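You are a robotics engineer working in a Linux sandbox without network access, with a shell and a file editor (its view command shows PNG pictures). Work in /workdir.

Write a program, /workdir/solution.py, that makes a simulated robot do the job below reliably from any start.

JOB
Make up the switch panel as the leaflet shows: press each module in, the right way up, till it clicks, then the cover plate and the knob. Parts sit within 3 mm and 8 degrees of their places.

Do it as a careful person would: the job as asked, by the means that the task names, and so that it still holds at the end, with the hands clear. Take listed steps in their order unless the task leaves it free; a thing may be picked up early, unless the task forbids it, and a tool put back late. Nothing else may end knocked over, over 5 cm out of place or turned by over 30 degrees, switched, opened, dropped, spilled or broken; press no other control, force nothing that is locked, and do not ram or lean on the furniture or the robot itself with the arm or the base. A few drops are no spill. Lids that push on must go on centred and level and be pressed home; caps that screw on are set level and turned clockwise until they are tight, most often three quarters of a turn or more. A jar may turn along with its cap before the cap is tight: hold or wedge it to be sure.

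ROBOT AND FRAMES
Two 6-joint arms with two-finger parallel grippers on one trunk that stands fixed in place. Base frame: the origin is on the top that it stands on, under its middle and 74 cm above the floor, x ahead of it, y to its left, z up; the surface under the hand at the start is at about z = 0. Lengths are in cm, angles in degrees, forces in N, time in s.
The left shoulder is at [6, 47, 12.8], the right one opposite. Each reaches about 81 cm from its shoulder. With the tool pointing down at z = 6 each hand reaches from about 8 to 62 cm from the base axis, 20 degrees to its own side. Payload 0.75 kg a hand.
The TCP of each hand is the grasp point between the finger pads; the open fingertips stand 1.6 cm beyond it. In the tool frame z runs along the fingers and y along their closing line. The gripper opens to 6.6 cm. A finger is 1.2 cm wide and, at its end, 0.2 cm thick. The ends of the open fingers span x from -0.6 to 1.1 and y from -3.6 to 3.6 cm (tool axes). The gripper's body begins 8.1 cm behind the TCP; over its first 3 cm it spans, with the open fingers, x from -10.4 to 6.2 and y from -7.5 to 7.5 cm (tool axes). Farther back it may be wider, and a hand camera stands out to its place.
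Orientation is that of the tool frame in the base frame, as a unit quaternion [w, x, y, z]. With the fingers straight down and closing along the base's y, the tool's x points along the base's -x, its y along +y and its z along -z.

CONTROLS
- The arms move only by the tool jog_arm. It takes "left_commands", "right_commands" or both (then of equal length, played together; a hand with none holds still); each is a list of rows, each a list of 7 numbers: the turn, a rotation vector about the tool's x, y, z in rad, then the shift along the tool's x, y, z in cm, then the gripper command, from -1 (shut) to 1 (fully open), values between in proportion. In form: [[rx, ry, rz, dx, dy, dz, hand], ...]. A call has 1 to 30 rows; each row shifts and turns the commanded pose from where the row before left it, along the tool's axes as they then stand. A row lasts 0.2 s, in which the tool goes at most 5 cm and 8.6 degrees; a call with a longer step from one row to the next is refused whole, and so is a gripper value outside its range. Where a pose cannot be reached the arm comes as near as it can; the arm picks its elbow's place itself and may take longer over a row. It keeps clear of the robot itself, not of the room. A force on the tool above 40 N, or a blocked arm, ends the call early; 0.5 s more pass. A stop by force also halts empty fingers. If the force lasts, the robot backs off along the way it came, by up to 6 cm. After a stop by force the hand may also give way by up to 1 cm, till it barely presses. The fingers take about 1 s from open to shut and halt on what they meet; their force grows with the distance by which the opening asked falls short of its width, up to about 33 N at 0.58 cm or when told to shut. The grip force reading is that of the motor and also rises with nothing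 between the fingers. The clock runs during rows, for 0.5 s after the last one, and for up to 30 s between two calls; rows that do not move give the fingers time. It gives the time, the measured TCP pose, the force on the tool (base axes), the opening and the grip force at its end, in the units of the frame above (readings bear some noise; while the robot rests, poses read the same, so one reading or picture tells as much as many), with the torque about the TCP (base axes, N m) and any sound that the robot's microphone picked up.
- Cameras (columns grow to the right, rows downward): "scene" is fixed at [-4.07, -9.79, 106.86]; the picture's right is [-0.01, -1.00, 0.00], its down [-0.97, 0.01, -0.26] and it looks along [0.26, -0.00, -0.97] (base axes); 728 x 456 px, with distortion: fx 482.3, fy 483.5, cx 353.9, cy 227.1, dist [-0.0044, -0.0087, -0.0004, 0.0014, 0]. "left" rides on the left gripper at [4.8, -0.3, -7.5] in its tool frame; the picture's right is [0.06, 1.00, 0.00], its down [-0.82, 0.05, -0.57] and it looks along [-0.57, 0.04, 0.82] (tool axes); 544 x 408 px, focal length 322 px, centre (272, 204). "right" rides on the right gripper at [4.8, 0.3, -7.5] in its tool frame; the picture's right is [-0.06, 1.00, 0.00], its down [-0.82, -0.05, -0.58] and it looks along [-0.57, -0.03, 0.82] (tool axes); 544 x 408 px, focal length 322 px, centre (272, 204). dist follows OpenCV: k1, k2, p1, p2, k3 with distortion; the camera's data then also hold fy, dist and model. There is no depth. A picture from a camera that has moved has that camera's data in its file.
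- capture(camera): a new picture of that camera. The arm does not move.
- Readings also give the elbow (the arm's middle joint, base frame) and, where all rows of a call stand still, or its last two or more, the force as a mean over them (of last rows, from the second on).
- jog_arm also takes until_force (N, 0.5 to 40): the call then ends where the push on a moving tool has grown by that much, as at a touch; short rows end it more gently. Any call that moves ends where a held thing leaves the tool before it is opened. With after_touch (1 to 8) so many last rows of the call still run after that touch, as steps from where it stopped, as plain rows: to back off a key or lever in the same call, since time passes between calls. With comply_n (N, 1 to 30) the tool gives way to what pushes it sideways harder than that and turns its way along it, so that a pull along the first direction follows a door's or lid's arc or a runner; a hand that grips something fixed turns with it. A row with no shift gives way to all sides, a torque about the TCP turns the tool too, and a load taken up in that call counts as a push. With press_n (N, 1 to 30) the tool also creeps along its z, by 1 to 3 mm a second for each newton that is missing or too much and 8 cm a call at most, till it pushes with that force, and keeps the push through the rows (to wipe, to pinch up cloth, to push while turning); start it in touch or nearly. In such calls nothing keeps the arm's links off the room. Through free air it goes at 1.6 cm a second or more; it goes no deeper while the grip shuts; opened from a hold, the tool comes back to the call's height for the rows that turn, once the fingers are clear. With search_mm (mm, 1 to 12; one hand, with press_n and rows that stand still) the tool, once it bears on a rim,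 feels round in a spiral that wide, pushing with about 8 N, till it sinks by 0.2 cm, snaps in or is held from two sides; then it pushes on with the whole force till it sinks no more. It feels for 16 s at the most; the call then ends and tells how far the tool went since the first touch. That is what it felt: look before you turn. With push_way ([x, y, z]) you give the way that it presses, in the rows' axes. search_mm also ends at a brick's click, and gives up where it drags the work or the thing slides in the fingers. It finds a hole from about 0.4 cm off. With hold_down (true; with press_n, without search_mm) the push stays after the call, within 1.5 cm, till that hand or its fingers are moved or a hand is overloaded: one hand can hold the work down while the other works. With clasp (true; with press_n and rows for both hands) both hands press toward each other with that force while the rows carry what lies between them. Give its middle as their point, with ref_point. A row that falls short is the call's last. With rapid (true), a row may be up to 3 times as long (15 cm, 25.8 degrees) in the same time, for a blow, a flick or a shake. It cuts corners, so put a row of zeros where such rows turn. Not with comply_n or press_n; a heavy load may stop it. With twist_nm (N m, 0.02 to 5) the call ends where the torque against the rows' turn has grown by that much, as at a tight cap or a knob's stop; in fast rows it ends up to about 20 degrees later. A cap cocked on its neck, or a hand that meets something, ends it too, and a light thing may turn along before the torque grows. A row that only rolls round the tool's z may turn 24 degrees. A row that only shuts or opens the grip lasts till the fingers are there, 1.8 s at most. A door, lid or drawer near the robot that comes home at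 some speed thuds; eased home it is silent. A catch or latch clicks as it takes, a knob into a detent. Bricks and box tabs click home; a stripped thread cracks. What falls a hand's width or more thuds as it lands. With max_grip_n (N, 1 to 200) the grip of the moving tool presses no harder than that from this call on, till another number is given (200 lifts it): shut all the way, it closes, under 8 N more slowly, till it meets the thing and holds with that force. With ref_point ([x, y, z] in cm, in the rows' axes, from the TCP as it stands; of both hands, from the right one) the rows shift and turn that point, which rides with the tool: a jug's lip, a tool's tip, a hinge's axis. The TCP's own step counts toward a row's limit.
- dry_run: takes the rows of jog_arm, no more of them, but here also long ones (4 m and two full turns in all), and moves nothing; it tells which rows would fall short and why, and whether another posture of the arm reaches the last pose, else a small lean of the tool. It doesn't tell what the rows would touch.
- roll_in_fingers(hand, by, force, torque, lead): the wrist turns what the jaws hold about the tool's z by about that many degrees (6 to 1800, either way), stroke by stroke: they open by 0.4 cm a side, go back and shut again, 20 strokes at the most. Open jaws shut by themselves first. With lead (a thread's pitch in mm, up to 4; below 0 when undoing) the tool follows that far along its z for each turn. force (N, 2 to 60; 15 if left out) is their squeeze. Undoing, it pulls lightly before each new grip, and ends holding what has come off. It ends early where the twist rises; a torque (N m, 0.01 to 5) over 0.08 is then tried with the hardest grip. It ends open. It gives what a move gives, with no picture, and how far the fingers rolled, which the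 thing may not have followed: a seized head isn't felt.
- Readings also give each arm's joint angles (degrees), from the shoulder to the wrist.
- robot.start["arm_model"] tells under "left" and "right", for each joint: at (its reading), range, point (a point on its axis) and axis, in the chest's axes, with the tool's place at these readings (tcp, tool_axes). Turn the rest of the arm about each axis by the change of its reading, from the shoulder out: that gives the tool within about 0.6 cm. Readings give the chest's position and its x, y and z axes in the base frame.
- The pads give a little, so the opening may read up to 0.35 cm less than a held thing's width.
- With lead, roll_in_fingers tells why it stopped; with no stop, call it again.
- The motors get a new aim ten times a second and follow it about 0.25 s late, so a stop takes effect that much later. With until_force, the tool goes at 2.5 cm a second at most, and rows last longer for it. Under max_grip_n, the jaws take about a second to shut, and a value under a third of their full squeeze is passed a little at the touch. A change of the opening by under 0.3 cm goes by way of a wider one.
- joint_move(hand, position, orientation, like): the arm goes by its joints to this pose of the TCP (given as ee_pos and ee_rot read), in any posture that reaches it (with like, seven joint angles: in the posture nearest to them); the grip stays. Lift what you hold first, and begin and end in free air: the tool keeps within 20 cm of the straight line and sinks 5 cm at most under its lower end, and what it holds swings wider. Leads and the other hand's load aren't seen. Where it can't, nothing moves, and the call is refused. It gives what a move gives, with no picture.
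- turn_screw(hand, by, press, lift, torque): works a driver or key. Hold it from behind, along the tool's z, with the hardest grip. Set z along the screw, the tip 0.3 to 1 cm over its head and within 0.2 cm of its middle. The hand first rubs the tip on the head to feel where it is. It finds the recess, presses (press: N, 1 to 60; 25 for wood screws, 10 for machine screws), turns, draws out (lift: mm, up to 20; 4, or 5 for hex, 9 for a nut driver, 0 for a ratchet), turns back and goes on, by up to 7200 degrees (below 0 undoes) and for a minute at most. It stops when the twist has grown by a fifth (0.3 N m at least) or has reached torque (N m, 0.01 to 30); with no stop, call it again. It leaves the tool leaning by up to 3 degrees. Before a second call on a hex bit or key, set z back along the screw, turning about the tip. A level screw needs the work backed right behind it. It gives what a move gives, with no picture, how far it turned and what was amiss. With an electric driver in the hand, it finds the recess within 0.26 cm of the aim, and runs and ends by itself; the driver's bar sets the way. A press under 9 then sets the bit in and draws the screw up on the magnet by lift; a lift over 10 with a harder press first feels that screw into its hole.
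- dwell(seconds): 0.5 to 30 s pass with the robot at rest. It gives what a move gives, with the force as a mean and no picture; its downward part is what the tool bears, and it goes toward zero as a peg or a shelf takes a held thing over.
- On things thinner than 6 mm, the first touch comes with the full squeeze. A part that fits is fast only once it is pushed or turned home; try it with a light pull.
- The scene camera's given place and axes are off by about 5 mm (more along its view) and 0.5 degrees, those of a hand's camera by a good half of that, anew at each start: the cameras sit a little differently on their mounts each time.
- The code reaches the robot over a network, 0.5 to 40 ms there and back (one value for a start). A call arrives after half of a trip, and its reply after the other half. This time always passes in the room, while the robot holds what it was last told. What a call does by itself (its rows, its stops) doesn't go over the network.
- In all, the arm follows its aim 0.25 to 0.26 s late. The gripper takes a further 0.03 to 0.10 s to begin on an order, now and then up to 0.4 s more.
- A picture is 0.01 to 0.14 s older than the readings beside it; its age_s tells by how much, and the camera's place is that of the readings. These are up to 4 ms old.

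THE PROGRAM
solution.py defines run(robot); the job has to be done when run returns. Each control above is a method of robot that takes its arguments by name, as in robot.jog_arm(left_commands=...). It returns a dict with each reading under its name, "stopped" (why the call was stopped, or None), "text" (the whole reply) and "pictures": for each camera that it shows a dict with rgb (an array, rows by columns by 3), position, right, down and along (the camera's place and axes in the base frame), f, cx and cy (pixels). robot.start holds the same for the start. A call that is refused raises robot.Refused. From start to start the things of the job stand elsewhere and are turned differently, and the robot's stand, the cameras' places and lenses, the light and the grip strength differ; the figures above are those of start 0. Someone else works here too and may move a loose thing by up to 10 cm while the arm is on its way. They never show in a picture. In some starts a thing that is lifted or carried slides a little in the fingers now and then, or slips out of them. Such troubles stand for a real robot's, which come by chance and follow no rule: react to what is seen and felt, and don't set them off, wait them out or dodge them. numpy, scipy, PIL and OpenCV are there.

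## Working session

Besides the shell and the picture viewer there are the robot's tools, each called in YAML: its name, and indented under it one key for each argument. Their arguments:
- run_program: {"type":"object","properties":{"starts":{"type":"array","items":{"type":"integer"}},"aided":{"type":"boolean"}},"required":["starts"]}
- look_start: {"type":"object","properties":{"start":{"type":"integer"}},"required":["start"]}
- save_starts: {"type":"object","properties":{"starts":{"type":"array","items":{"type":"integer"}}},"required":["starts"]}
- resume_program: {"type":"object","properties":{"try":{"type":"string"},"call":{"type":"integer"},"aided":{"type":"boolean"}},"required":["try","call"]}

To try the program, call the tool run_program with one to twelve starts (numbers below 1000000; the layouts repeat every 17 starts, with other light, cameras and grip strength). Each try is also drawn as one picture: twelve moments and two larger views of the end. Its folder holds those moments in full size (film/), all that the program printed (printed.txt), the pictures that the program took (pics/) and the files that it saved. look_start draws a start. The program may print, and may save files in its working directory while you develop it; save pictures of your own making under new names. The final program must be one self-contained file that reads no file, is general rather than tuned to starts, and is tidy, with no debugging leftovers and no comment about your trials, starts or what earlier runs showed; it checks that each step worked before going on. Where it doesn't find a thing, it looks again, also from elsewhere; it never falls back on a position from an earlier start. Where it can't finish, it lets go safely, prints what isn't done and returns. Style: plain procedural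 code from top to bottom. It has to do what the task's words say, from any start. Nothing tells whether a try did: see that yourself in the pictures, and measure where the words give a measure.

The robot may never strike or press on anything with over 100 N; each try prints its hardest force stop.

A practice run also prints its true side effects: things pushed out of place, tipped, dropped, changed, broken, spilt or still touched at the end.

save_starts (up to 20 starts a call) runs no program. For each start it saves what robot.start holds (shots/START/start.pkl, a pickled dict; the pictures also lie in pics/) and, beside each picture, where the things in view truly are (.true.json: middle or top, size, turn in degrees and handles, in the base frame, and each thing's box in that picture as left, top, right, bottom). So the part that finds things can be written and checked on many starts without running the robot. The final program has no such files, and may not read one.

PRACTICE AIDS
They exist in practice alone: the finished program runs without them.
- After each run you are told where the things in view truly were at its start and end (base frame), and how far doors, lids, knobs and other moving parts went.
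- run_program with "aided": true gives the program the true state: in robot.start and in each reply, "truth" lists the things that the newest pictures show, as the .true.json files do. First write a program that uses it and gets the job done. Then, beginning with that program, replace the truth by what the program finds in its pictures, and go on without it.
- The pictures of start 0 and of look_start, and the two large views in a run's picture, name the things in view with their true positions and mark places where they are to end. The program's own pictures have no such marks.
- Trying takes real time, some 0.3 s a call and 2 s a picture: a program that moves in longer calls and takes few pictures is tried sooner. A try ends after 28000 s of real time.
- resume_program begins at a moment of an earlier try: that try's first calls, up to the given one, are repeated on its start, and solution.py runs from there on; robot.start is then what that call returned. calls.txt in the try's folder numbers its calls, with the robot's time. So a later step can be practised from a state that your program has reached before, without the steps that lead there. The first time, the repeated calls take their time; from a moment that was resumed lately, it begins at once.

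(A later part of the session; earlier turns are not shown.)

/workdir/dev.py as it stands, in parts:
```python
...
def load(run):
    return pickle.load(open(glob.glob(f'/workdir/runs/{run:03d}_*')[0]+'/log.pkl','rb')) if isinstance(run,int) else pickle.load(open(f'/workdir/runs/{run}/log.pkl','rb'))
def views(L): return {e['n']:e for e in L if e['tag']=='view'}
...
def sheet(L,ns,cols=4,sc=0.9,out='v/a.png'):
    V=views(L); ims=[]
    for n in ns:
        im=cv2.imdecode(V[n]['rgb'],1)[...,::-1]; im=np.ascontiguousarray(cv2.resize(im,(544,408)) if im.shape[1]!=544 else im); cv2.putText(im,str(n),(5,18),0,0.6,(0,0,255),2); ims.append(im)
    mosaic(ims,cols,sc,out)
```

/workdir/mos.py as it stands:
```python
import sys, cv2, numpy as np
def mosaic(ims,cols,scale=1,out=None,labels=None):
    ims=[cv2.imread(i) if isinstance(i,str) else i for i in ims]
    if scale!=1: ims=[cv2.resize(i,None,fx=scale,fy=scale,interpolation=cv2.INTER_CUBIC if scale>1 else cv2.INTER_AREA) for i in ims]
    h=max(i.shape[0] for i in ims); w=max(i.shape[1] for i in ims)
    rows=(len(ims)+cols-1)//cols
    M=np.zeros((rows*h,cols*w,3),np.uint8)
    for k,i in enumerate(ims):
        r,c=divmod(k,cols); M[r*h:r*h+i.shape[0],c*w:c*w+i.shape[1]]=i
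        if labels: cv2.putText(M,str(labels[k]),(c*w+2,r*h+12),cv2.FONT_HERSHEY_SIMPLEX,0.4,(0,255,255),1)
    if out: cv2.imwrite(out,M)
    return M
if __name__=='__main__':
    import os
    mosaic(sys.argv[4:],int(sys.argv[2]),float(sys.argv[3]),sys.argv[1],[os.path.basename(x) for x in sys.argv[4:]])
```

View /workdir/v/a.png

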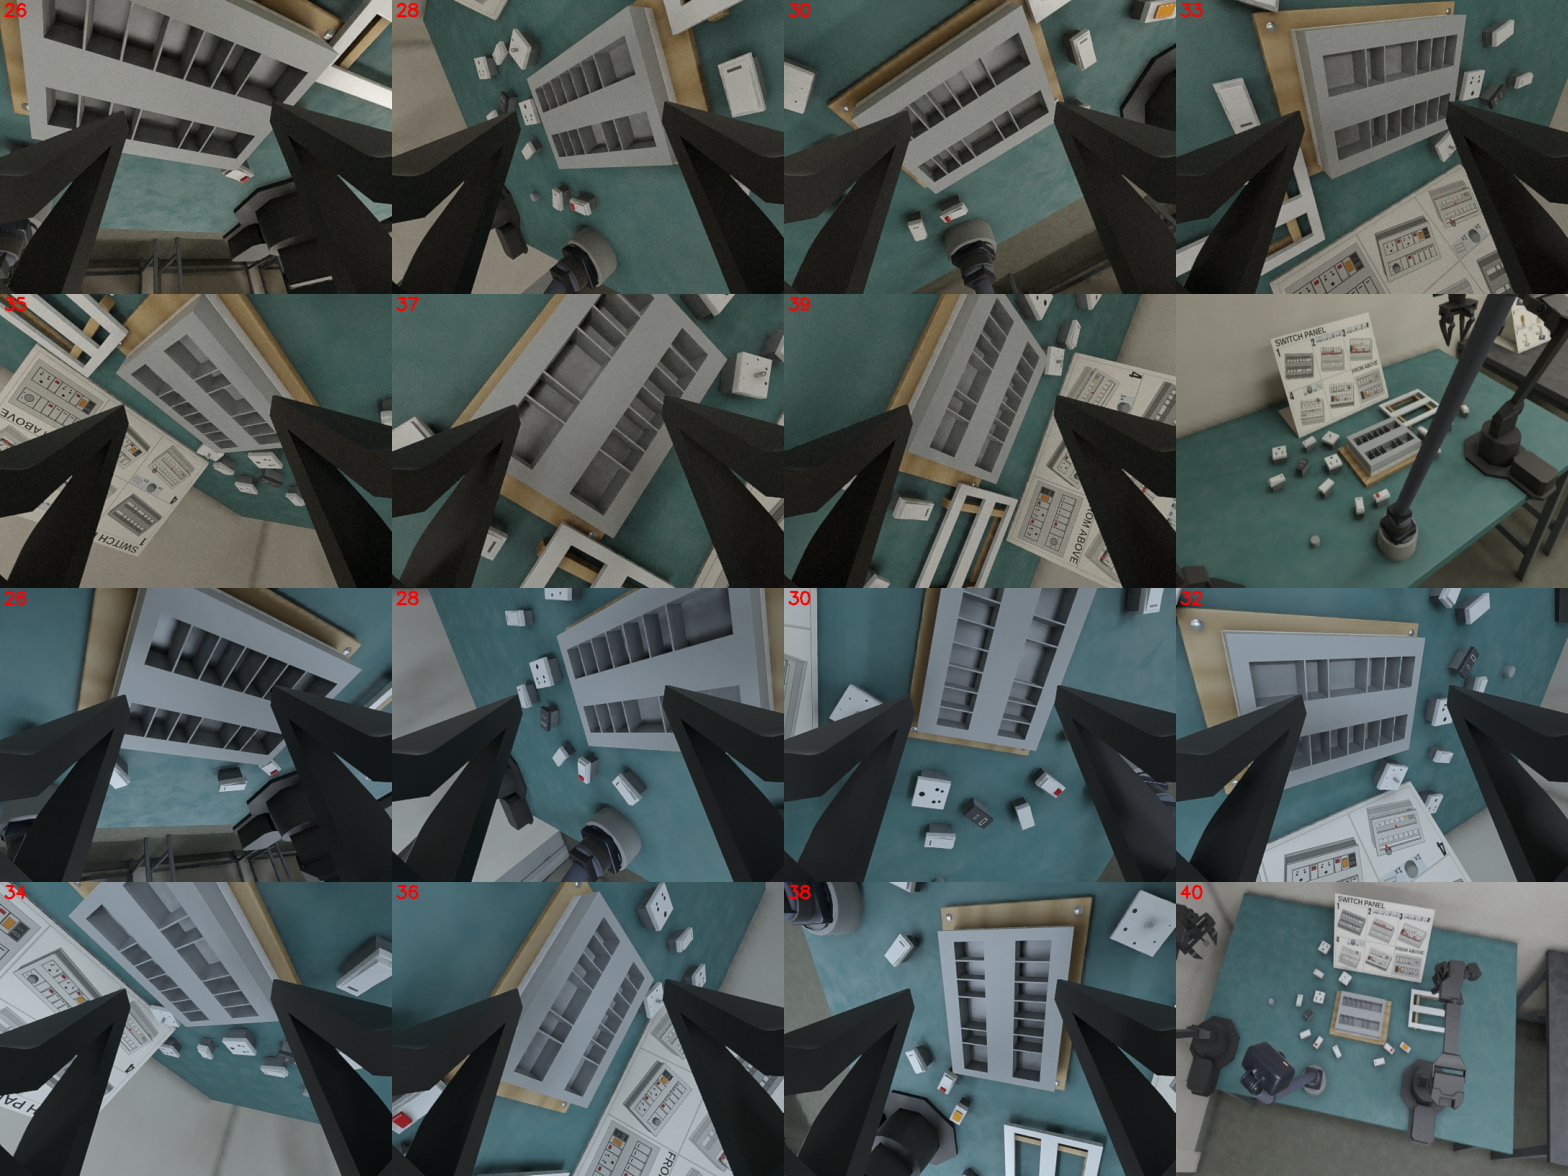

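```bash
cd /workdir && for k in 4 7 8 9 10 11; do echo == $k; grep "sighting" runs/014_start$k/trace.txt | awk '{printf "%s ", $5}'; echo; grep "errors\| frame " runs/014_start$k/trace.txt | cut -c1-150; done; echo; awk '$1>=225' runs/014_start7/trace.txt | grep -v " panel \| held \| press " | cut -c1-150 | head -60
```

```text
== 4
1.00 1.00 1.00 0.97 1.00 0.95 1.00 0.99 0.99 0.99 1.00 1.00 0.99 1.00 
   7    8.1 frame 0.55 1.00 [  0.    -0.   -89.41  26.89  -5.04   5.15]
  25   52.7 errors [-0.15 -0.14  0.09  1.08  0.97 -3.15  0.03 -0.17 -0.05  0.08 -0.02 -0.56] [  0.    -0.   -90.09  26.94  -5.18   5.16]
  41   95.4 errors [ 0.64 -0.07  0.37 -1.17 -1.01  3.75 -0.07 -0.09  0.01 -0.    0.36  0.58] [  0.    -0.   -89.56  27.43  -4.98   5.16]
== 7
1.00 1.00 1.00 1.00 1.00 0.94 1.00 0.96 0.99 0.95 0.99 0.99 1.00 0.96 
   6    9.3 frame 0.50 1.00 [  0.    -0.   -89.69  26.85  -9.92   5.15]
  23   52.7 errors [-0.03  0.15 -0.28  2.   -1.87  0.01  0.02  0.03  0.03 -0.11  0.08  0.54] [  0.    -0.   -90.51  27.77 -10.51   5.17]
  39   96.0 errors [ 0.2   0.14 -0.28 -1.9   0.09  1.65  0.29  0.01  0.05 -0.04  0.23  0.31] [  0.    -0.   -90.45  27.88 -10.32   5.23]
== 8
1.00 1.00 1.00 0.92 1.00 1.00 0.94 0.95 1.00 0.94 0.99 1.00 0.95 0.99 
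   7    7.9 frame 0.53 1.00 [  0.    -0.   -89.69  23.55 -10.73   5.15]
  24   47.5 errors [-0.29  0.07  0.14  2.1  -2.45 -4.15  0.29  0.18  0.22 -0.03  0.22 -0.28] [  0.    -0.   -90.57  22.98 -10.36   5.15]
  41   94.2 errors [-0.97 -0.16  0.25  0.85 -0.59 -1.16  0.13 -0.07 -0.07 -0.12 -0.32  0.19] [  0.    -0.   -90.59  23.04 -10.19   5.18]
== 9
1.00 1.00 1.00 1.00 1.00 1.00 1.00 0.96 0.98 0.99 0.93 0.96 0.99 0.99 
   7    7.6 frame 0.49 1.00 [  0.    -0.   -90.1   27.76  -3.63   5.15]
  23   47.4 errors [-0.29  0.21 -0.07  0.93  0.94 -2.57 -0.29  0.05  0.08  0.1   0.01  0.19] [  0.    -0.   -90.36  27.16  -5.11   5.18]
  39   89.8 errors [-0.66 -0.4  -0.27  3.59 -1.08 -1.29  0.45  0.07  0.02 -0.04 -0.22 -0.17] [  0.    -0.   -89.81  27.75  -4.62   5.26]
== 10
0.38 0.99 1.00 0.95 1.00 0.95 0.99 1.00 0.98 0.99 0.99 0.99 0.99 0.98 
   7    7.7 frame 0.51 1.00 [  0.    -0.   -89.71  28.61  -4.67   5.15]
  25   52.1 errors [ 0.26  0.31  0.64 -6.75  3.41  5.38  0.24  0.27  0.06  0.26 -0.2   0.16] [  0.    -0.   -88.27  27.73  -3.64   5.16]
  41   92.1 errors [ 1.27  0.13  0.12 -0.79  0.18 -0.25 -0.15  0.4   0.25 -0.02 -0.27  0.09] [  0.    -0.   -89.15  26.53  -4.57   5.09]
== 11
0.99 0.99 1.00 0.99 0.99 1.00 0.98 1.00 0.99 0.99 1.00 1.00 0.97 0.96 
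   7    7.1 frame 0.51 1.00 [  0.     0.   -90.04  26.79   4.11   5.15]
  23   49.8 errors [ 0.28 -0.06 -0.13 -0.43 -1.37  1.59 -0.29 -0.18 -0.15 -0.24  0.13 -0.11] [  0.     0.   -89.9   27.89   4.99   5.2 ]
  41   94.5 errors [-0.43  0.18 -0.25  1.78 -2.    3.25  0.22 -0.34 -0.17  0.21  0.28  0.35] [  0.     0.   -89.59  28.13   5.14   5.22]

 228  411.2 near 0.85 [ 0.01 -0.03 -0.31  0.01  0.01  0.05] [   0.05   -0.08 -179.73   11.92   -0.04   -0.05]
 246  445.8 width 3.62 4.50 [-0.37 -0.19  0.02 -0.06 -0.34  0.04]
 250  455.3 cover 0.63 1.00 [ -0.    -0.01 -95.28  35.25 -37.11   1.6 ]
 250  455.3 plan red 5.61 right [ 22.74 -52.77] 4.50 [ 0.   -0.    0.    0.28  0.    2.82] [ 31.52 -11.47   4.43]
 254  463.2 near 0.97 [0.01 0.   0.11 0.01 0.01 0.01] [  0.16   0.25 -85.85  22.22 -52.47  -0.06]
 263  480.3 extra {'right hand out of reach, approached as far as the arm can': "row 6 (row 6: the arm would meet the robot's body; short by 0.7 cm an
 264  481.0 extra {'right hand out of reach, approached as far as the arm can': "row 1 (row 1: the arm would meet the robot's body; short by 0.7 cm an
 265  481.8 extra {'right hand out of reach, approached as far as the arm can': "row 1 (row 1: the arm would meet the robot's body; short by 1.4 cm an
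 266  482.5 extra {'right hand out of reach, approached as far as the arm can': "row 1 (row 1: the arm would meet the robot's body; short by 1.4 cm an
 267  483.2 extra {'right hand out of reach, approached as far as the arm can': "row 1 (row 1: the arm would meet the robot's body; short by 1.4 cm an
 268  483.9 extra {'right hand out of reach, approached as far as the arm can': "row 1 (row 1: the arm would meet the robot's body; short by 1.3 cm an
 269  484.6 extra {'right hand out of reach, approached as far as the arm can': "row 1 (row 1: the arm would meet the robot's body; short by 1.4 cm an
 270  485.3 extra {'right hand out of reach, approached as far as the arm can': "row 1 (row 1: the arm would meet the robot's body; short by 1.4 cm an
 271  486.0 extra {'right hand out of reach, approached as far as the arm can': "row 1 (row 1: the arm would meet the robot's body; short by 1.4 cm an
 272  487.5 width 0.00 4.50 [ 0.49  1.39 -0.62 -0.29  0.72  3.43]
 274  491.7 plan red 5.61 right [ 14.68 -29.13] 4.50 [ 0.   -0.    0.    0.28  0.    2.82] [ 31.52 -11.47   4.43]
 278  497.8 cover 0.62 1.00 [ -0.    -0.01 -95.28  35.25 -37.11   1.6 ]
 278  497.8 plan red 8.00 right [ 14.68 -29.13] 4.50 [  0.    -0.   180.    -0.28   0.     2.82] [ 31.52 -11.47   4.43]
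 283  511.7 near 0.97 [ 0.    0.04 -0.38  0.01  0.01  0.02] [  0.05   0.22 -42.27  14.46 -28.83  -0.05]
 301  546.4 width 0.00 4.50 [-5.21  1.89 -2.4  -0.17 -2.77  1.68]
 305  554.3 cover 0.62 1.00 [ -0.    -0.01 -95.28  35.25 -37.11   1.6 ]
 305  554.3 plan red 8.61 right [ 14.68 -29.13] 4.50 [ 0.   -0.    0.    0.28  0.    2.82] [ 31.52 -11.47   4.43]
 309  564.2 near 0.93 [ 0.02 -0.1   0.04  0.01 -0.04  0.05] [  0.1    0.08 -42.14  14.5  -28.86  -0.  ]
 327  598.6 width 0.00 4.50 [-5.69  2.73 -1.4  -0.73 -2.29  1.02]
 329  602.8 plan red 8.00 right [ 22.21 -52.48] 4.50 [  0.    -0.   180.    -0.28   0.     2.82] [ 31.52 -11.47   4.43]
 333  611.6 near 0.94 [ 0.02 -0.04 -0.09  0.02  0.   -0.  ] [  0.07  -0.04 -85.5   22.19 -52.48  -0.02]
 341  625.9 extra {'right hand out of reach, approached as far as the arm can': "row 1 (row 1: the arm would meet the robot's body; short by 0.3 cm an
 342  626.6 extra {'right hand out of reach, approached as far as the arm can': "row 1 (row 1: the arm would meet the robot's body; short by 1.0 cm an
 343  627.3 extra {'right hand out of reach, approached as far as the arm can': "row 1 (row 1: the arm would meet the robot's body; short by 0.8 cm an
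 344  628.0 extra {'right hand out of reach, approached as far as the arm can': "row 1 (row 1: the arm would meet the robot's body; short by 1.4 cm an
 345  628.7 extra {'right hand out of reach, approached as far as the arm can': "row 1 (row 1: the arm would meet the robot's body; short by 1.4 cm an
 346  629.4 extra {'right hand out of reach, approached as far as the arm can': "row 1 (row 1: the arm would meet the robot's body; short by 1.4 cm an
 347  630.1 extra {'right hand out of reach, approached as far as the arm can': "row 1 (row 1: the arm would meet the robot's body; short by 1.4 cm an
 348  630.8 extra {'right hand out of reach, approached as far as the arm can': "row 1 (row 1: the arm would meet the robot's body; short by 1.4 cm an
 349  631.5 extra {'right hand out of reach, approached as far as the arm can': "row 1 (row 1: the arm would meet the robot's body; short by 1.4 cm an
 350  632.2 extra {'right hand out of reach, approached as far as the arm can': "row 1 (row 1: the arm would meet the robot's body; short by 1.4 cm an
 351  633.7 width 0.00 4.50 [ 2.64  5.72 -0.22 -1.16  2.69  4.6 ]
 353  637.7 plan red 8.71 right [ 13.48 -28.54] 2.20 [ 0.   -0.   90.    0.    0.28  3.82] [ 31.52 -11.47   4.43]
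 357  644.5 cover 0.62 1.00 [ -0.    -0.01 -95.28  35.25 -37.11   1.6 ]
 357  644.5 plan red 8.61 right [ 22.73 -52.75] 4.50 [ 0.   -0.    0.    0.28  0.    2.82] [ 31.52 -11.47   4.43]
 361  654.2 near 0.96 [-0.02  0.03  0.21 -0.01 -0.05  0.05] [  0.15   0.17 -85.81  22.18 -52.51  -0.07]
 370  671.8 extra {'right hand out of reach, approached as far as the arm can': "row 9 (row 9: the arm would meet the robot's body; short by 0.4 cm an
 371  672.5 extra {'right hand out of reach, approached as far as the arm can': "row 1 (row 1: the arm would meet the robot's body; short by 0.7 cm an
 372  673.2 extra {'right hand out of reach, approached as far as the arm can': "row 1 (row 1: the arm would meet the robot's body; short by 1.4 cm an
 373  673.9 extra {'right hand out of reach, approached as far as the arm can': "row 1 (row 1: the arm would meet the robot's body; short by 1.4 cm an
 374  674.6 extra {'right hand out of reach, approached as far as the arm can': "row 1 (row 1: the arm would meet the robot's body; short by 1.4 cm an
 375  675.3 extra {'right hand out of reach, approached as far as the arm can': "row 1 (row 1: the arm would meet the robot's body; short by 1.4 cm an
 376  676.0 extra {'right hand out of reach, approached as far as the arm can': "row 1 (row 1: the arm would meet the robot's body; short by 1.4 cm an
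 377  676.7 extra {'right hand out of reach, approached as far as the arm can': "row 1 (row 1: the arm would meet the robot's body; short by 1.4 cm an
 378  677.4 extra {'right hand out of reach, approached as far as the arm can': "row 1 (row 1: the arm would meet the robot's body; short by 1.4 cm an
 379  678.9 width 0.00 4.50 [ 3.67  7.51 -0.49 -1.21  3.15  4.86]
 383  685.2 cover 0.62 1.00 [ -0.    -0.01 -95.29  35.25 -37.11   1.6 ]
 383  685.2 plan red 8.71 right [ 22.73 -52.76] 2.20 [ 0.   -0.   90.    0.    0.28  3.82] [ 31.52 -11.47   4.43]
 387  693.7 near 0.95 [-0.03 -0.02 -0.08  0.01 -0.03  0.01] [ -0.01  -0.03 -85.89  22.2  -52.5   -0.09]
 405  728.8 width 0.00 2.20 [ 3.12  7.97  0.78 -1.88  2.53  3.96]
 409  734.7 cover 0.62 1.00 [ -0.    -0.01 -95.28  35.25 -37.11   1.6 ]
 409  734.7 plan red 9.64 right [ 22.73 -52.75] 4.50 [ 0.   24.    0.    0.58  0.    3.24] [ 31.52 -11.47   4.43]
 413  744.6 near 0.84 [ 0.02 -0.01 -0.05  0.03 -0.06  0.09] [  0.12   0.08 -85.81  22.22 -52.47  -0.04]
 422  762.5 extra {'right hand out of reach, approached as far as the arm can': "row 10 (row 10: the arm would meet the robot's body; short by 0.5 cm 
 423  763.2 extra {'right hand out of reach, approached as far as the arm can': "row 1 (row 1: the arm would meet the robot's body; short by 1.0 cm an
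```

```bash
cd /workdir && awk '$1>=196 && $1<=250' runs/014_start7/trace.txt | grep -v " panel \| held \| press " | cut -c1-150; grep -m1 "out of reach" runs/014_start7/trace.txt; cat > t23.py <<'EOF'
from dev import *
import sys
L=load(sys.argv[1]); a,b=int(sys.argv[2]),int(sys.argv[3])
for e in L:
    if e['tag']=='move' and a<=e['n']<=b: print(e['n'],e['hand'],'goal',e['path'][-1],'err',e['q']-e['path'][-1],'F',e['force'],e['ok'])
EOF
python3 t23.py 014_start7 222 304; sed -n '226,250p;281,302p' runs/014_start7/calls.txt | cut -c1-160 | head -12
```

```text
 206  364.7 width 3.53 4.50 [-1.94  0.86 -0.24 -0.34 -1.11  1.92]
 208  368.8 plan red 10.76 left [18.65 13.86] 4.50 [  0.    -0.   180.    -0.28   0.     2.82] [12.  0.  0.]
 213  379.6 near 0.86 [ 0.03 -0.01  0.03 -0.05 -0.01  0.06] [   0.5     0.01 -171.5    18.89   13.9    -0.01]
 215  383.2 width 4.19 4.50 [-0.06  0.14  0.49 -0.06 -0.09 -0.07]
 222  394.6 plan red 5.38 right [12.  0.] 4.50 [  0.    -0.   180.    -0.28   0.     2.82] [ 31.52 -11.47   4.43]
 228  411.2 near 0.85 [ 0.01 -0.03 -0.31  0.01  0.01  0.05] [   0.05   -0.08 -179.73   11.92   -0.04   -0.05]
 246  445.8 width 3.62 4.50 [-0.37 -0.19  0.02 -0.06 -0.34  0.04]
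 250  455.3 cover 0.63 1.00 [ -0.    -0.01 -95.28  35.25 -37.11   1.6 ]
 250  455.3 plan red 5.61 right [ 22.74 -52.77] 4.50 [ 0.   -0.    0.    0.28  0.    2.82] [ 31.52 -11.47   4.43]
 173  312.8 extra {'right hand out of reach, approached as far as the arm can': "row 1 (row 1: the arm would meet the robot's body; short by 0.6 cm and 0.0 degrees)"}
223 left goal [83.13 25.28 72.24 -2.52 85.79 83.52] err [-0.07  0.01 -0.19  0.05  0.06 -0.1 ] F [-0.4, 2.3, -2.9] True
224 left goal [  0.18 -20.2  102.67  -1.98  99.49  60.06] err [ 0.26 -0.38 -0.24  0.02  0.34  0.23] F [3.8, -0.8, 2.6] True
225 right goal [82.18 23.94 74.33  1.9  81.79 80.73] err [ 0.59  1.9  -4.1   0.01  4.17 -0.42] F [-0.5, -7.7, -1.5] True
227 right goal [82.29 27.49 82.88  1.89 69.74 80.26] err [ 0.24  0.12 -0.8   0.25  3.2  -0.13] F [-0.6, 2.0, 1.1] True
237 right goal [82.29 30.13 85.5   1.86 64.47 80.59] err [ 0.01 -0.44  0.48  0.52  2.4  -0.3 ] F [0.2, 0.2, 0.5] True
248 right goal [82.44 23.5  75.03  1.74 81.93 80.73] err [ 0.05  2.08 -4.25  0.03  3.93  0.12] F [0.0, -0.7, -3.2] True
249 right goal [ -0.2  -20.35 102.88   1.9   97.53  58.35] err [ 1.28  3.87 -6.33  0.74  3.68  0.86] F [2.7, 0.5, 1.5] True
251 right goal [-20.09 -32.78 137.99   1.92  74.87  62.36] err [ 1.99  0.5  -4.17  0.29  3.41  1.88] F [2.8, 0.1, 1.6] True
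253 right goal [-20.02 -26.73 149.24   2.15  57.69  64.36] err [ 1.94 -1.57 -2.8   0.2   5.74  2.02] F [1.1, 0.5, 1.7] True
263 right goal [-19.99 -20.57 153.17   2.2   47.61  64.21] err [ 2.15 -6.13 -4.05 -0.16 11.56  2.9 ] F [1.7, 1.0, 1.8] True
274 right goal [-18.24 -33.76 138.6    2.23  76.93  66.7 ] err [ 2.27  2.15 -8.39  0.27  6.56  2.94] F [0.8, 0.7, -3.0] True
275 right goal [ 62.97 -28.5  135.2    1.98  73.34 102.66] err [-3.59  2.92 -6.04 -1.67  6.51 -2.84] F [0.8, 1.1, 2.6] True
277 right goal [ -0.2  -20.35 102.88   1.9   97.53  58.35] err [  0.21   8.3  -12.48   0.48   6.36   0.65] F [-4.1, 1.0, -3.5] True
280 right goal [ 64.54 -28.19 134.98   1.98  73.24 -76.08] err [-3.64  1.71 -6.35 -1.78  6.26 -3.43] F [1.5, 3.0, 1.1] True
282 right goal [ 65.4  -20.46 144.57   2.11  55.89 -74.28] err [-4.34 -1.73 -4.11 -2.02  9.32 -3.08] F [0.6, 0.4, 2.0] True
292 right goal [ 65.35 -14.68 148.11   2.19  46.58 -74.04] err [-3.75 -4.34 -1.81 -1.97 10.42 -1.16] F [1.3, 1.0, 1.1] True
303 right goal [ 62.81 -28.07 135.08   1.67  78.42 -73.91] err [-1.7   3.02 -5.58 -0.44  6.07 -1.23] F [-0.4, -1.1, -2.9] True
304 right goal [ -0.2  -20.35 102.88   1.9   97.53 -61.65] err [  1.75   9.66 -10.71   1.8    5.09   2.64] F [-4.4, 0.5, -3.0] True
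226 408.6 s capture
227 411.2 s jog_arm
228 411.2 s capture
229 413.3 s jog_arm
230 415.2 s jog_arm
231 417.1 s jog_arm
232 419.1 s jog_arm
233 421.0 s jog_arm
234 422.9 s jog_arm
235 424.9 s jog_arm
236 426.8 s jog_arm
237 428.9 s jog_arm
```

```bash
cd /workdir && python3 -c "
from dev import *
L=load('014_start7'); V=views(L); print([n for n in V if n>195])
sheet(L,[n for n in V if n>=215][:12],4,0.72)
"
```

```text
[211, 213, 218, 226, 228, 250, 252, 254, 276, 278, 281, 283, 305, 307, 309, 331, 333, 355, 357, 359, 361, 383, 385, 387, 409, 411, 413, 435, 438, 440, 451, 453]
```

View /workdir/v/a.png

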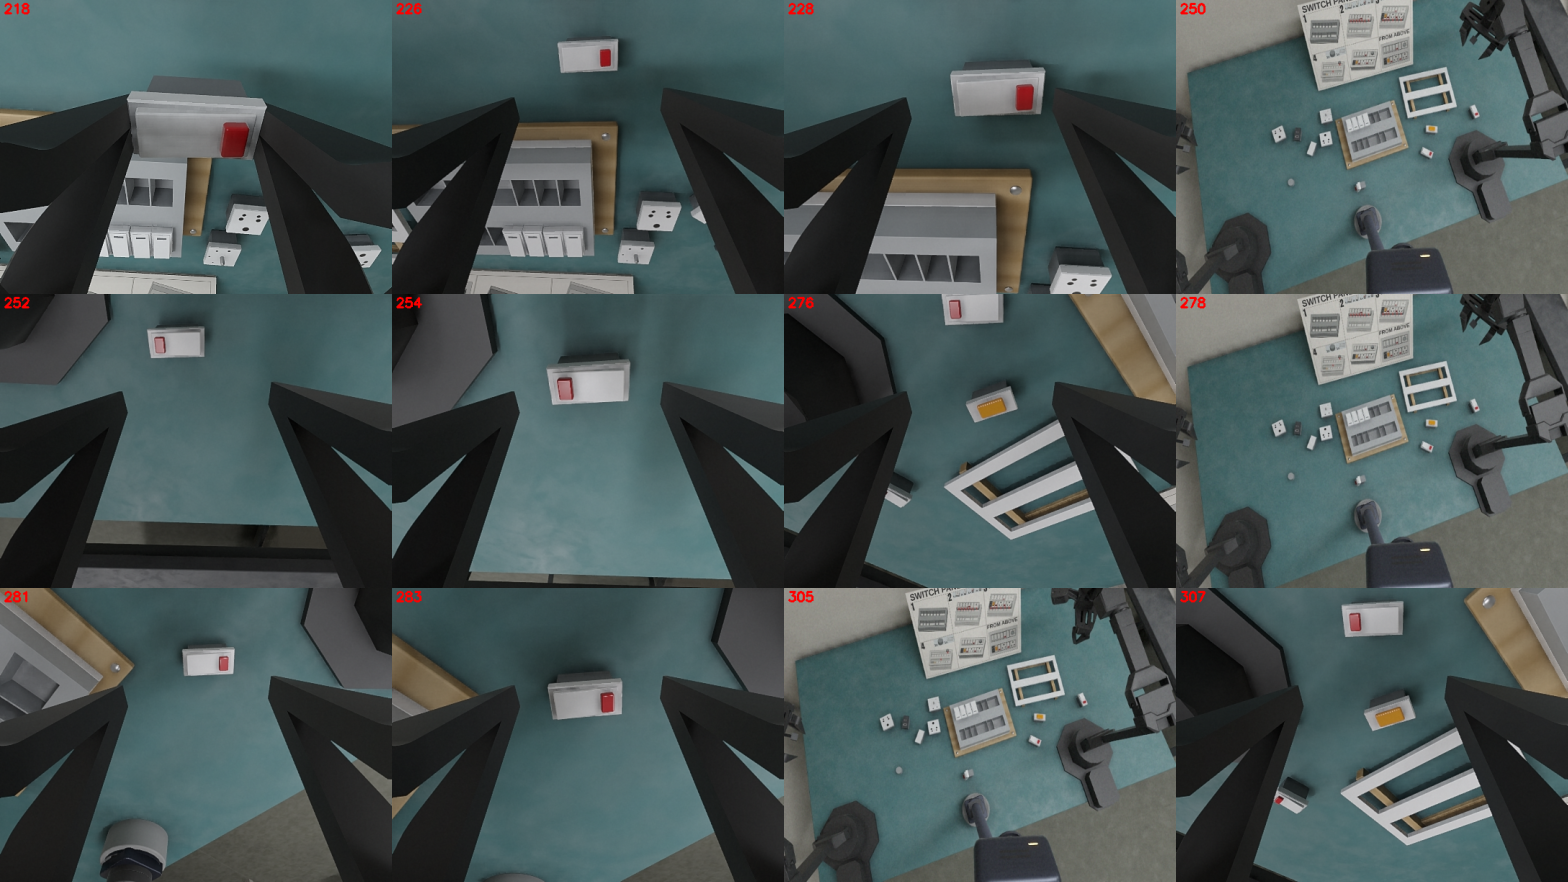

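```bash
cd /workdir && echo == 8; awk '$1>=150 && $1<=262' runs/014_start8/trace.txt | grep -v " panel \| held 0\| press \|stops so far" | cut -c1-190 | tail -32; echo == 9;  awk '$1>=150 && $1<=345' runs/014_start9/trace.txt | grep -v " panel \| held 0\| press \|stops so far" | awk '/out of reach/{c++; if(c>2)next}1' | cut -c1-190 | head -40
```

```text
== 8
 213  404.4 extra {'right hand out of reach, approached as far as the arm can': "row 1 (row 1: the arm would meet the robot's body; short by 1.2 cm and 2.0 degrees)"}
 214  405.1 extra {'right hand out of reach, approached as far as the arm can': "row 1 (row 1: the arm would meet the robot's body; short by 1.2 cm and 2.0 degrees)"}
 215  405.9 extra {'right hand out of reach, approached as far as the arm can': "row 1 (row 1: the arm would meet the robot's body; short by 1.2 cm and 2.0 degrees)"}
 216  406.6 extra {'right hand out of reach, approached as far as the arm can': "row 1 (row 1: the arm would meet the robot's body; short by 1.2 cm and 2.0 degrees)"}
 217  408.6 extra {'right hand out of reach, approached as far as the arm can': "row 7 (row 7: the arm would meet the robot's body; short by 0.5 cm and 0.0 degrees)"}
 218  409.3 extra {'right hand out of reach, approached as far as the arm can': "row 1 (row 1: the arm would meet the robot's body; short by 1.4 cm and 2.0 degrees)"}
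 219  410.1 extra {'right hand out of reach, approached as far as the arm can': "row 1 (row 1: the arm would meet the robot's body; short by 1.2 cm and 3.0 degrees)"}
 220  410.8 extra {'right hand out of reach, approached as far as the arm can': "row 1 (row 1: the arm would meet the robot's body; short by 1.2 cm and 3.0 degrees)"}
 221  411.6 extra {'right hand out of reach, approached as far as the arm can': "row 1 (row 1: the arm would meet the robot's body; short by 1.3 cm and 3.0 degrees)"}
 222  412.3 extra {'right hand out of reach, approached as far as the arm can': "row 1 (row 1: the arm would meet the robot's body; short by 1.3 cm and 3.0 degrees)"}
 223  413.0 extra {'right hand out of reach, approached as far as the arm can': "row 1 (row 1: the arm would meet the robot's body; short by 1.2 cm and 3.0 degrees)"}
 224  413.8 extra {'right hand out of reach, approached as far as the arm can': "row 1 (row 1: the arm would meet the robot's body; short by 1.3 cm and 3.0 degrees)"}
 225  414.5 extra {'right hand out of reach, approached as far as the arm can': "row 1 (row 1: the arm would meet the robot's body; short by 1.3 cm and 3.0 degrees)"}
 226  416.1 width 0.00 4.50 [-0.49 -0.3  -0.65 -0.3   0.09  6.64]
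 228  420.1 plan red 10.28 right [ 3.83 11.42] 4.50 [ 0.   -8.    0.    0.25  0.    2.86] [ 26.68 -11.35   4.38]
 228  420.1 plan red 13.28 right [ 3.83 11.42] 4.50 [ 0.   -8.    0.    0.25  0.    2.86] [ 26.68 -11.35   4.38]
 228  420.1 plan red 14.35 left [ 3.83 11.42] 4.50 [ 0.   16.    0.    0.32  0.    2.74] [16. 10.  0.]
 233  433.8 near 0.88 [ 0.26 -0.05  0.08 -0.02  0.04  0.05] [ 0.25 -0.17 64.38  3.98 11.4  -0.01]
 235  437.4 width 4.37 4.50 [-0.18 -0.07 -0.45 -0.07  0.03 -0.01]
 235  437.4 plan red 12.70 left held 4.50 [ 0.   16.    0.    0.31  0.    2.73] [16. 10.  0.]
 242  453.9 plan red 6.82 right [16. 10.] 4.50 [ 12.56  -0.   179.56  -0.25   0.     2.86] [ 26.68 -11.35   4.38]
 245  467.4 extra {'right hand out of reach, approached as far as the arm can': 'row 25 (row 25: the arm is stretched; short by 1.1 cm and 2.0 degrees)'}
 247  468.1 OUT OF RANGE [ 80.64  47.53  51.37  -0.09  74.68 -11.12]
 247  468.1 plan red 9.97 right [16.21 10.23] 4.50 [ 12.56  -0.   179.56  -0.25   0.     2.86] [ 26.68 -11.35   4.38]
 247  468.1 plan red 10.82 left [16.21 10.23] 4.50 [  0.   -24.     0.     0.17   0.     2.92] [ 26.68 -11.35   4.38]
 251  477.2 STOPPED jog_arm stopped in row 5 (left hand): the force on the tool passed its limit at 51 N (the readings are from after the stop) (hand on the other arm); the commanded pose is
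 251  477.2 plan red 11.12 left [16.04 10.14] 4.50 [-25.05   0.   178.25  -0.49   0.     3.31] [ 26.68 -11.35   4.38]
 257  488.6 near 0.96 [ 0.26 -0.02 -0.21 -0.05  0.05  0.02] [  0.25   0.16 -89.81  15.97  10.24  -0.1 ]
 259  492.2 width 4.40 4.50 [ 0.02  0.07 -0.09 -0.02  0.01 -0.02]
 259  492.2 plan red 8.65 left held 4.50 [-25.05   0.   178.25  -0.5    0.     3.3 ] [ 26.68 -11.35   4.38]
 260  495.0 plan red 11.65 left held 4.50 [-25.05   0.   178.25  -0.5    0.     3.3 ] [ 26.68 -11.35   4.38]
 260  495.0 plan red 12.11 left held 4.50 [-25.05   0.   178.25  -0.5    0.     3.3 ] [20.  8.  0.]
== 9
 155  296.3 near 0.81 [-0.05 -0.04  0.13  0.01  0.01  0.02] [ -0.08  -0.06  -0.67   8.08 -20.11  -0.15]
 157  299.9 width 4.16 4.50 [ 0.05 -0.17  0.24  0.07 -0.01 -0.11]
 157  299.9 plan plain 6.49 right held 4.50 [ 0.   -0.    0.    0.36  0.    2.71] [31.39 -1.23  4.46]
 160  307.0 miss [ 0.02  1.29  0.06  0.07 -0.12  4.29]
 165  315.2 miss [-0.81  1.35 -0.34 -0.12 -0.1  -0.1 ]
 169  321.3 miss [ 0.26  0.66 -0.14  0.05  0.02  0.  ]
 171  324.1 lowered [0.01 0.01 1.72] [-0.66 -0.28 -0.32] [-2.9, -4.7, 1.0]
 175  327.6 lies 0.70 [-4.28  0.37  1.76  0.03  0.13  1.53]
 189  349.8 lies 0.81 [-2.86 -0.61  2.1  -0.02  0.02  0.41]
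 198  366.1 extra {'heard': 'snap'}
 202  370.1 lies 0.95 [-0.77 -0.74 -0.42 -0.02  0.    0.  ]
 202  370.1 STEP plain
 202  370.1 plan plain 14.32 left [54.37 16.32] 2.20 [ 18.82  18.82 -88.56  -0.    -0.74   3.6 ] [31.4  -3.48  4.46]
 209  387.6 near 0.98 [ 0.01  0.01 -0.06 -0.01 -0.02  0.05] [  -0.      0.06 -136.85   53.68   16.44   -0.1 ]
 212  392.4 width 2.06 2.20 [ 0.53 -0.22  0.    0.02  0.09  0.04]
 212  392.4 plan plain 8.63 left held 2.20 [ 18.82  18.82 -88.56  -0.    -0.81   3.64] [31.4  -3.48  4.46]
 216  408.1 miss [ 1.19  1.46 -0.52 -1.    0.12  2.86]
 221  415.9 miss [ 0.16 -1.8  -0.05  0.06 -0.02  0.02]
 224  419.9 miss [-0.33  0.25 -0.05 -0.02 -0.02  0.14]
 226  422.7 lowered [0.01 0.02 1.52] [-1.71  0.44 -0.34] [-1.9, 5.6, 0.4]
 230  426.5 lies 0.92 [-2.33  0.12 -0.02  0.    0.1   1.51]
 239  442.3 extra {'heard': 'snap'}
 243  446.3 lies 0.88 [-0.62 -0.94 -0.45 -0.01 -0.   -0.02]
 243  446.3 STEP red
 243  446.3 plan red 5.60 right [ 10.41 -33.25] 4.50 [  0.    -0.   180.    -0.28   0.     3.42] [31.41 -5.73  4.46]
 249  465.6 extra {'right hand out of reach, approached as far as the arm can': "row 3 (row 3: the arm would meet the robot's body; short by 1.2 cm and 0.0 degrees)"}
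 250  465.6 near 0.97 [ 0.03  0.    0.06 -0.01 -0.    0.07] [ -0.01  -0.16  -5.61  10.42 -33.13  -0.06]
 251  466.4 extra {'right hand out of reach, approached as far as the arm can': "row 1 (row 1: the arm would meet the robot's body; short by 0.6 cm and 2.0 degrees)"}
 268  481.7 width 0.00 4.50 [-0.8   0.02 -0.06 -0.62 -1.64  6.9 ]
 270  485.5 plan red 7.23 right [  6.96 -11.06] 4.50 [ 12.56  -0.   179.56  -0.11   0.     3.85] [31.41 -5.73  4.46]
 274  493.3 near 0.96 [-0.05 -0.01 -0.35  0.04 -0.04  0.05] [ -0.07  -0.1  -85.9    6.84 -11.09  -0.09]
 292  529.6 width 0.00 4.50 [-3.21  0.41 -0.07 -0.05 -1.64  4.68]
 294  533.2 plan red 8.01 left [13.53 13.21] 4.50 [-25.05   0.   178.25  -0.32   0.     2.74] [31.41 -5.73  4.46]
 299  545.1 near 0.86 [-0.13  0.08  0.15 -0.05  0.02 -0.  ] [-0.01  0.17 69.69 13.52 13.14  0.15]
 301  548.7 width 4.37 4.50 [-0.18 -0.1   0.02  0.02 -0.02 -0.08]
 301  548.7 plan red 7.78 left held 4.50 [-25.05   0.   178.25  -0.35   0.     2.65] [31.41 -5.73  4.46]
 305  560.4 miss [ 1.1   0.03 -0.48 -0.21  1.01  3.99]
 309  566.2 miss [-2.65  0.29  0.09  0.05 -0.07 -0.13]
 318  581.8 miss [-5.29  0.14 -0.05 -0.03 -0.13 -0.23]
 325  593.4 miss [-6.9   0.03 -0.02 -0.09 -0.26 -0.35]
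```

```bash
cd /workdir && echo == 10; sed -n 1,18p runs/014_start10/trace.txt | cut -c1-150;  grep "STEP\| plan \|lies\|NO PLAN\|width" runs/014_start10/trace.txt | cut -c1-150 | tail -42
```

```text
== 10
   7    7.7 frame 0.51 1.00 [  0.    -0.   -89.71  28.61  -4.67   5.15]
  10   17.0 sighting left 0.38 [ 0.56  4.21 -7.59 -2.17  1.98  1.96]
  12   21.1 sighting left 0.99 [-1.19  5.02 -5.03 -4.21 -0.87 -0.3 ]
  15   29.1 sighting left 1.00 [-6.79  0.54  3.22  0.89 -0.94  3.22]
  17   31.4 sighting left 0.95 [-1.84  1.63 -0.24 -0.25  0.12  0.12]
  19   35.0 sighting left 1.00 [-0.11 -0.73  0.4   0.24 -0.09  0.21]
  22   42.6 sighting left 0.95 [-0.01  0.53 -0.08 -0.02  0.14 -0.04]
  24   46.4 sighting left 0.99 [ 0.09 -0.45  0.47  0.2   0.09  0.14]
  25   52.1 errors [ 0.26  0.31  0.64 -6.75  3.41  5.38  0.24  0.27  0.06  0.26 -0.2   0.16] [  0.    -0.   -88.27  27.73  -3.64   5.16]
  28   60.2 sighting right 1.00 [ 1.23  0.23 -2.88 -0.2  -0.85  0.64]
  30   64.1 sighting right 0.98 [-0.25 -0.22 -0.01 -0.05  0.03 -0.03]
  32   69.8 sighting right 0.99 [-0.02  0.2   0.08  0.26 -0.71 -0.42]
  34   73.8 sighting right 0.99 [ 0.42  0.26 -0.09 -0.1  -0.09  0.07]
  36   78.9 sighting right 0.99 [ 0.35  0.23  0.14 -0.21 -0.33 -0.28]
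  38   82.2 sighting right 0.99 [ 0.13  0.26  0.26 -0.01  0.07  0.13]
  40   86.8 sighting right 0.98 [ 0.1   0.1   0.12 -0.04 -0.14 -0.12]
  41   92.1 errors [ 1.27  0.13  0.12 -0.79  0.18 -0.25 -0.15  0.4   0.25 -0.02 -0.27  0.09] [  0.    -0.   -89.15  26.53  -4.57   5.09]
  42   92.1 cover 0.67 1.00 [  0.01  -0.01 -84.31  33.5  -35.97   1.6 ]
 102  187.5 lies 0.88 [-0.16  0.73 -0.5   0.1   0.05 -0.17]
 102  187.5 STEP plain
 102  187.5 plan plain 5.00 right [ 14.91 -21.03] 4.50 [  0.    -0.   180.    -0.28   0.     2.82] [30.13 -1.14  4.29]
 111  206.5 width 4.19 4.50 [ 0.43 -0.26  0.16  0.04  0.01  0.09]
 111  206.5 plan plain 5.00 right held 4.50 [  0.    -0.   180.    -0.3    0.     2.91] [30.13 -1.14  4.29]
 126  232.1 lies 0.81 [-3.73 -0.45 -0.9  -0.03  0.13  1.41]
 137  248.7 lies 0.99 [-0.64 -0.21  0.22 -0.04  0.04 -0.07]
 137  248.7 STEP plain
 137  248.7 plan plain 8.31 right [11.16  0.67] 4.50 [  0.    -0.   180.    -0.28   0.     3.82] [30.17 -3.39  4.29]
 144  259.8 width 4.38 4.50 [-0.04  0.07 -0.13 -0.05 -0.03 -0.09]
 144  259.8 plan plain 5.00 right held 4.50 [  0.    -0.   180.    -0.26   0.     3.73] [30.17 -3.39  4.29]
 155  274.1 lies 0.93 [-0.24 -0.55 -0.13 -0.05 -0.04  1.48]
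 165  289.4 lies 0.95 [-0.49 -0.1   0.23 -0.05  0.03 -0.04]
 165  289.4 STEP red
 165  289.4 plan red 6.00 right [ 22.55 -19.57] 4.50 [  0.    -0.   180.    -0.28   0.     3.82] [30.2  -5.64  4.29]
 172  300.6 width 4.38 4.50 [ 0.01  0.17 -0.11  0.06 -0.04 -0.18]
 172  300.6 plan red 5.00 right held 4.50 [  0.    -0.   180.    -0.21   0.     3.64] [30.2  -5.64  4.29]
 183  314.5 lies 0.90 [-4.63  0.11 -1.3  -0.05  0.12  1.4 ]
 194  330.9 lies 0.93 [ 0.22  0.54  0.36 -0.06  0.06  0.  ]
 194  330.9 STEP blank
 194  330.9 plan blank 7.53 right [  5.83 -35.08] 4.50 [ 0.   16.    0.    0.49  0.    3.31] [30.23 -7.89  4.29]
 209  348.3 width 4.38 4.50 [-0.41 -0.    0.1   0.02 -0.09  0.8 ]
 209  348.3 plan blank 5.89 right held 4.50 [ 0.   16.    0.    0.39  0.    4.12] [30.23 -7.89  4.29]
 249  411.9 lies 0.99 [-0.43 -1.58  0.63  0.07 -0.01 -0.  ]
 261  430.5 lies 0.97 [-2.61 -0.01  0.49  0.01  0.02  0.11]
 281  464.6 lies 0.98 [-2.11  0.27  0.5   0.04  0.04  0.1 ]
 295  486.8 lies 0.99 [-2.52 -0.5   0.65  0.01  0.02  0.15]
 295  486.8 STEP regulator
 295  486.8 plan regulator 11.12 left [40.67  7.17] 4.50 [  0.   -24.     0.    -0.07   0.     3.46] [ 30.28 -11.27   4.29]
 303  504.3 width 4.38 4.50 [-0.11 -0.25 -0.24 -0.12  0.04 -0.18]
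 303  504.3 plan regulator 7.86 left held 4.50 [  0.   -24.     0.    -0.1    0.     3.29] [ 30.28 -11.27   4.29]
 314  519.0 lies 0.92 [-0.3  -0.19 -0.02  0.08 -0.    0.05]
 322  529.0 lies 0.91 [-0.37 -0.24 -0.25  0.08 -0.03 -0.08]
 322  529.0 STEP charger
 322  529.0 plan charger 5.00 left [34.85 22.25] 4.50 [ 0.   -0.    0.    0.28  0.    2.82] [22.77  3.25  4.29]
 325  536.6 plan charger 5.00 left [34.52 22.76] 4.50 [ 0.   -0.    0.    0.28  0.    2.82] [22.77  3.25  4.29]
 330  549.9 plan charger 6.50 left [34.57 22.68] 2.20 [ 0.   -0.   90.    0.    0.28  2.82] [22.77  3.25  4.29]
 337  563.1 plan charger 5.03 left [31.7  30.79] 4.50 [ 0.   -0.    0.    0.28  0.    2.82] [22.77  3.25  4.29]
 341  574.7 plan charger 5.99 left [31.72 30.79] 4.50 [  0.    -0.   180.    -0.28   0.     2.82] [22.77  3.25  4.29]
 349  590.4 width 4.21 4.50 [-0.15 -0.32  0.11  0.12 -0.    0.03]
 349  590.4 plan charger 5.99 left held 4.50 [  0.    -0.   180.    -0.4    0.     2.85] [22.77  3.25  4.29]
 362  609.8 lies 0.45 [-0.25 -1.75 -2.36 -0.11 -0.1   1.14]
```

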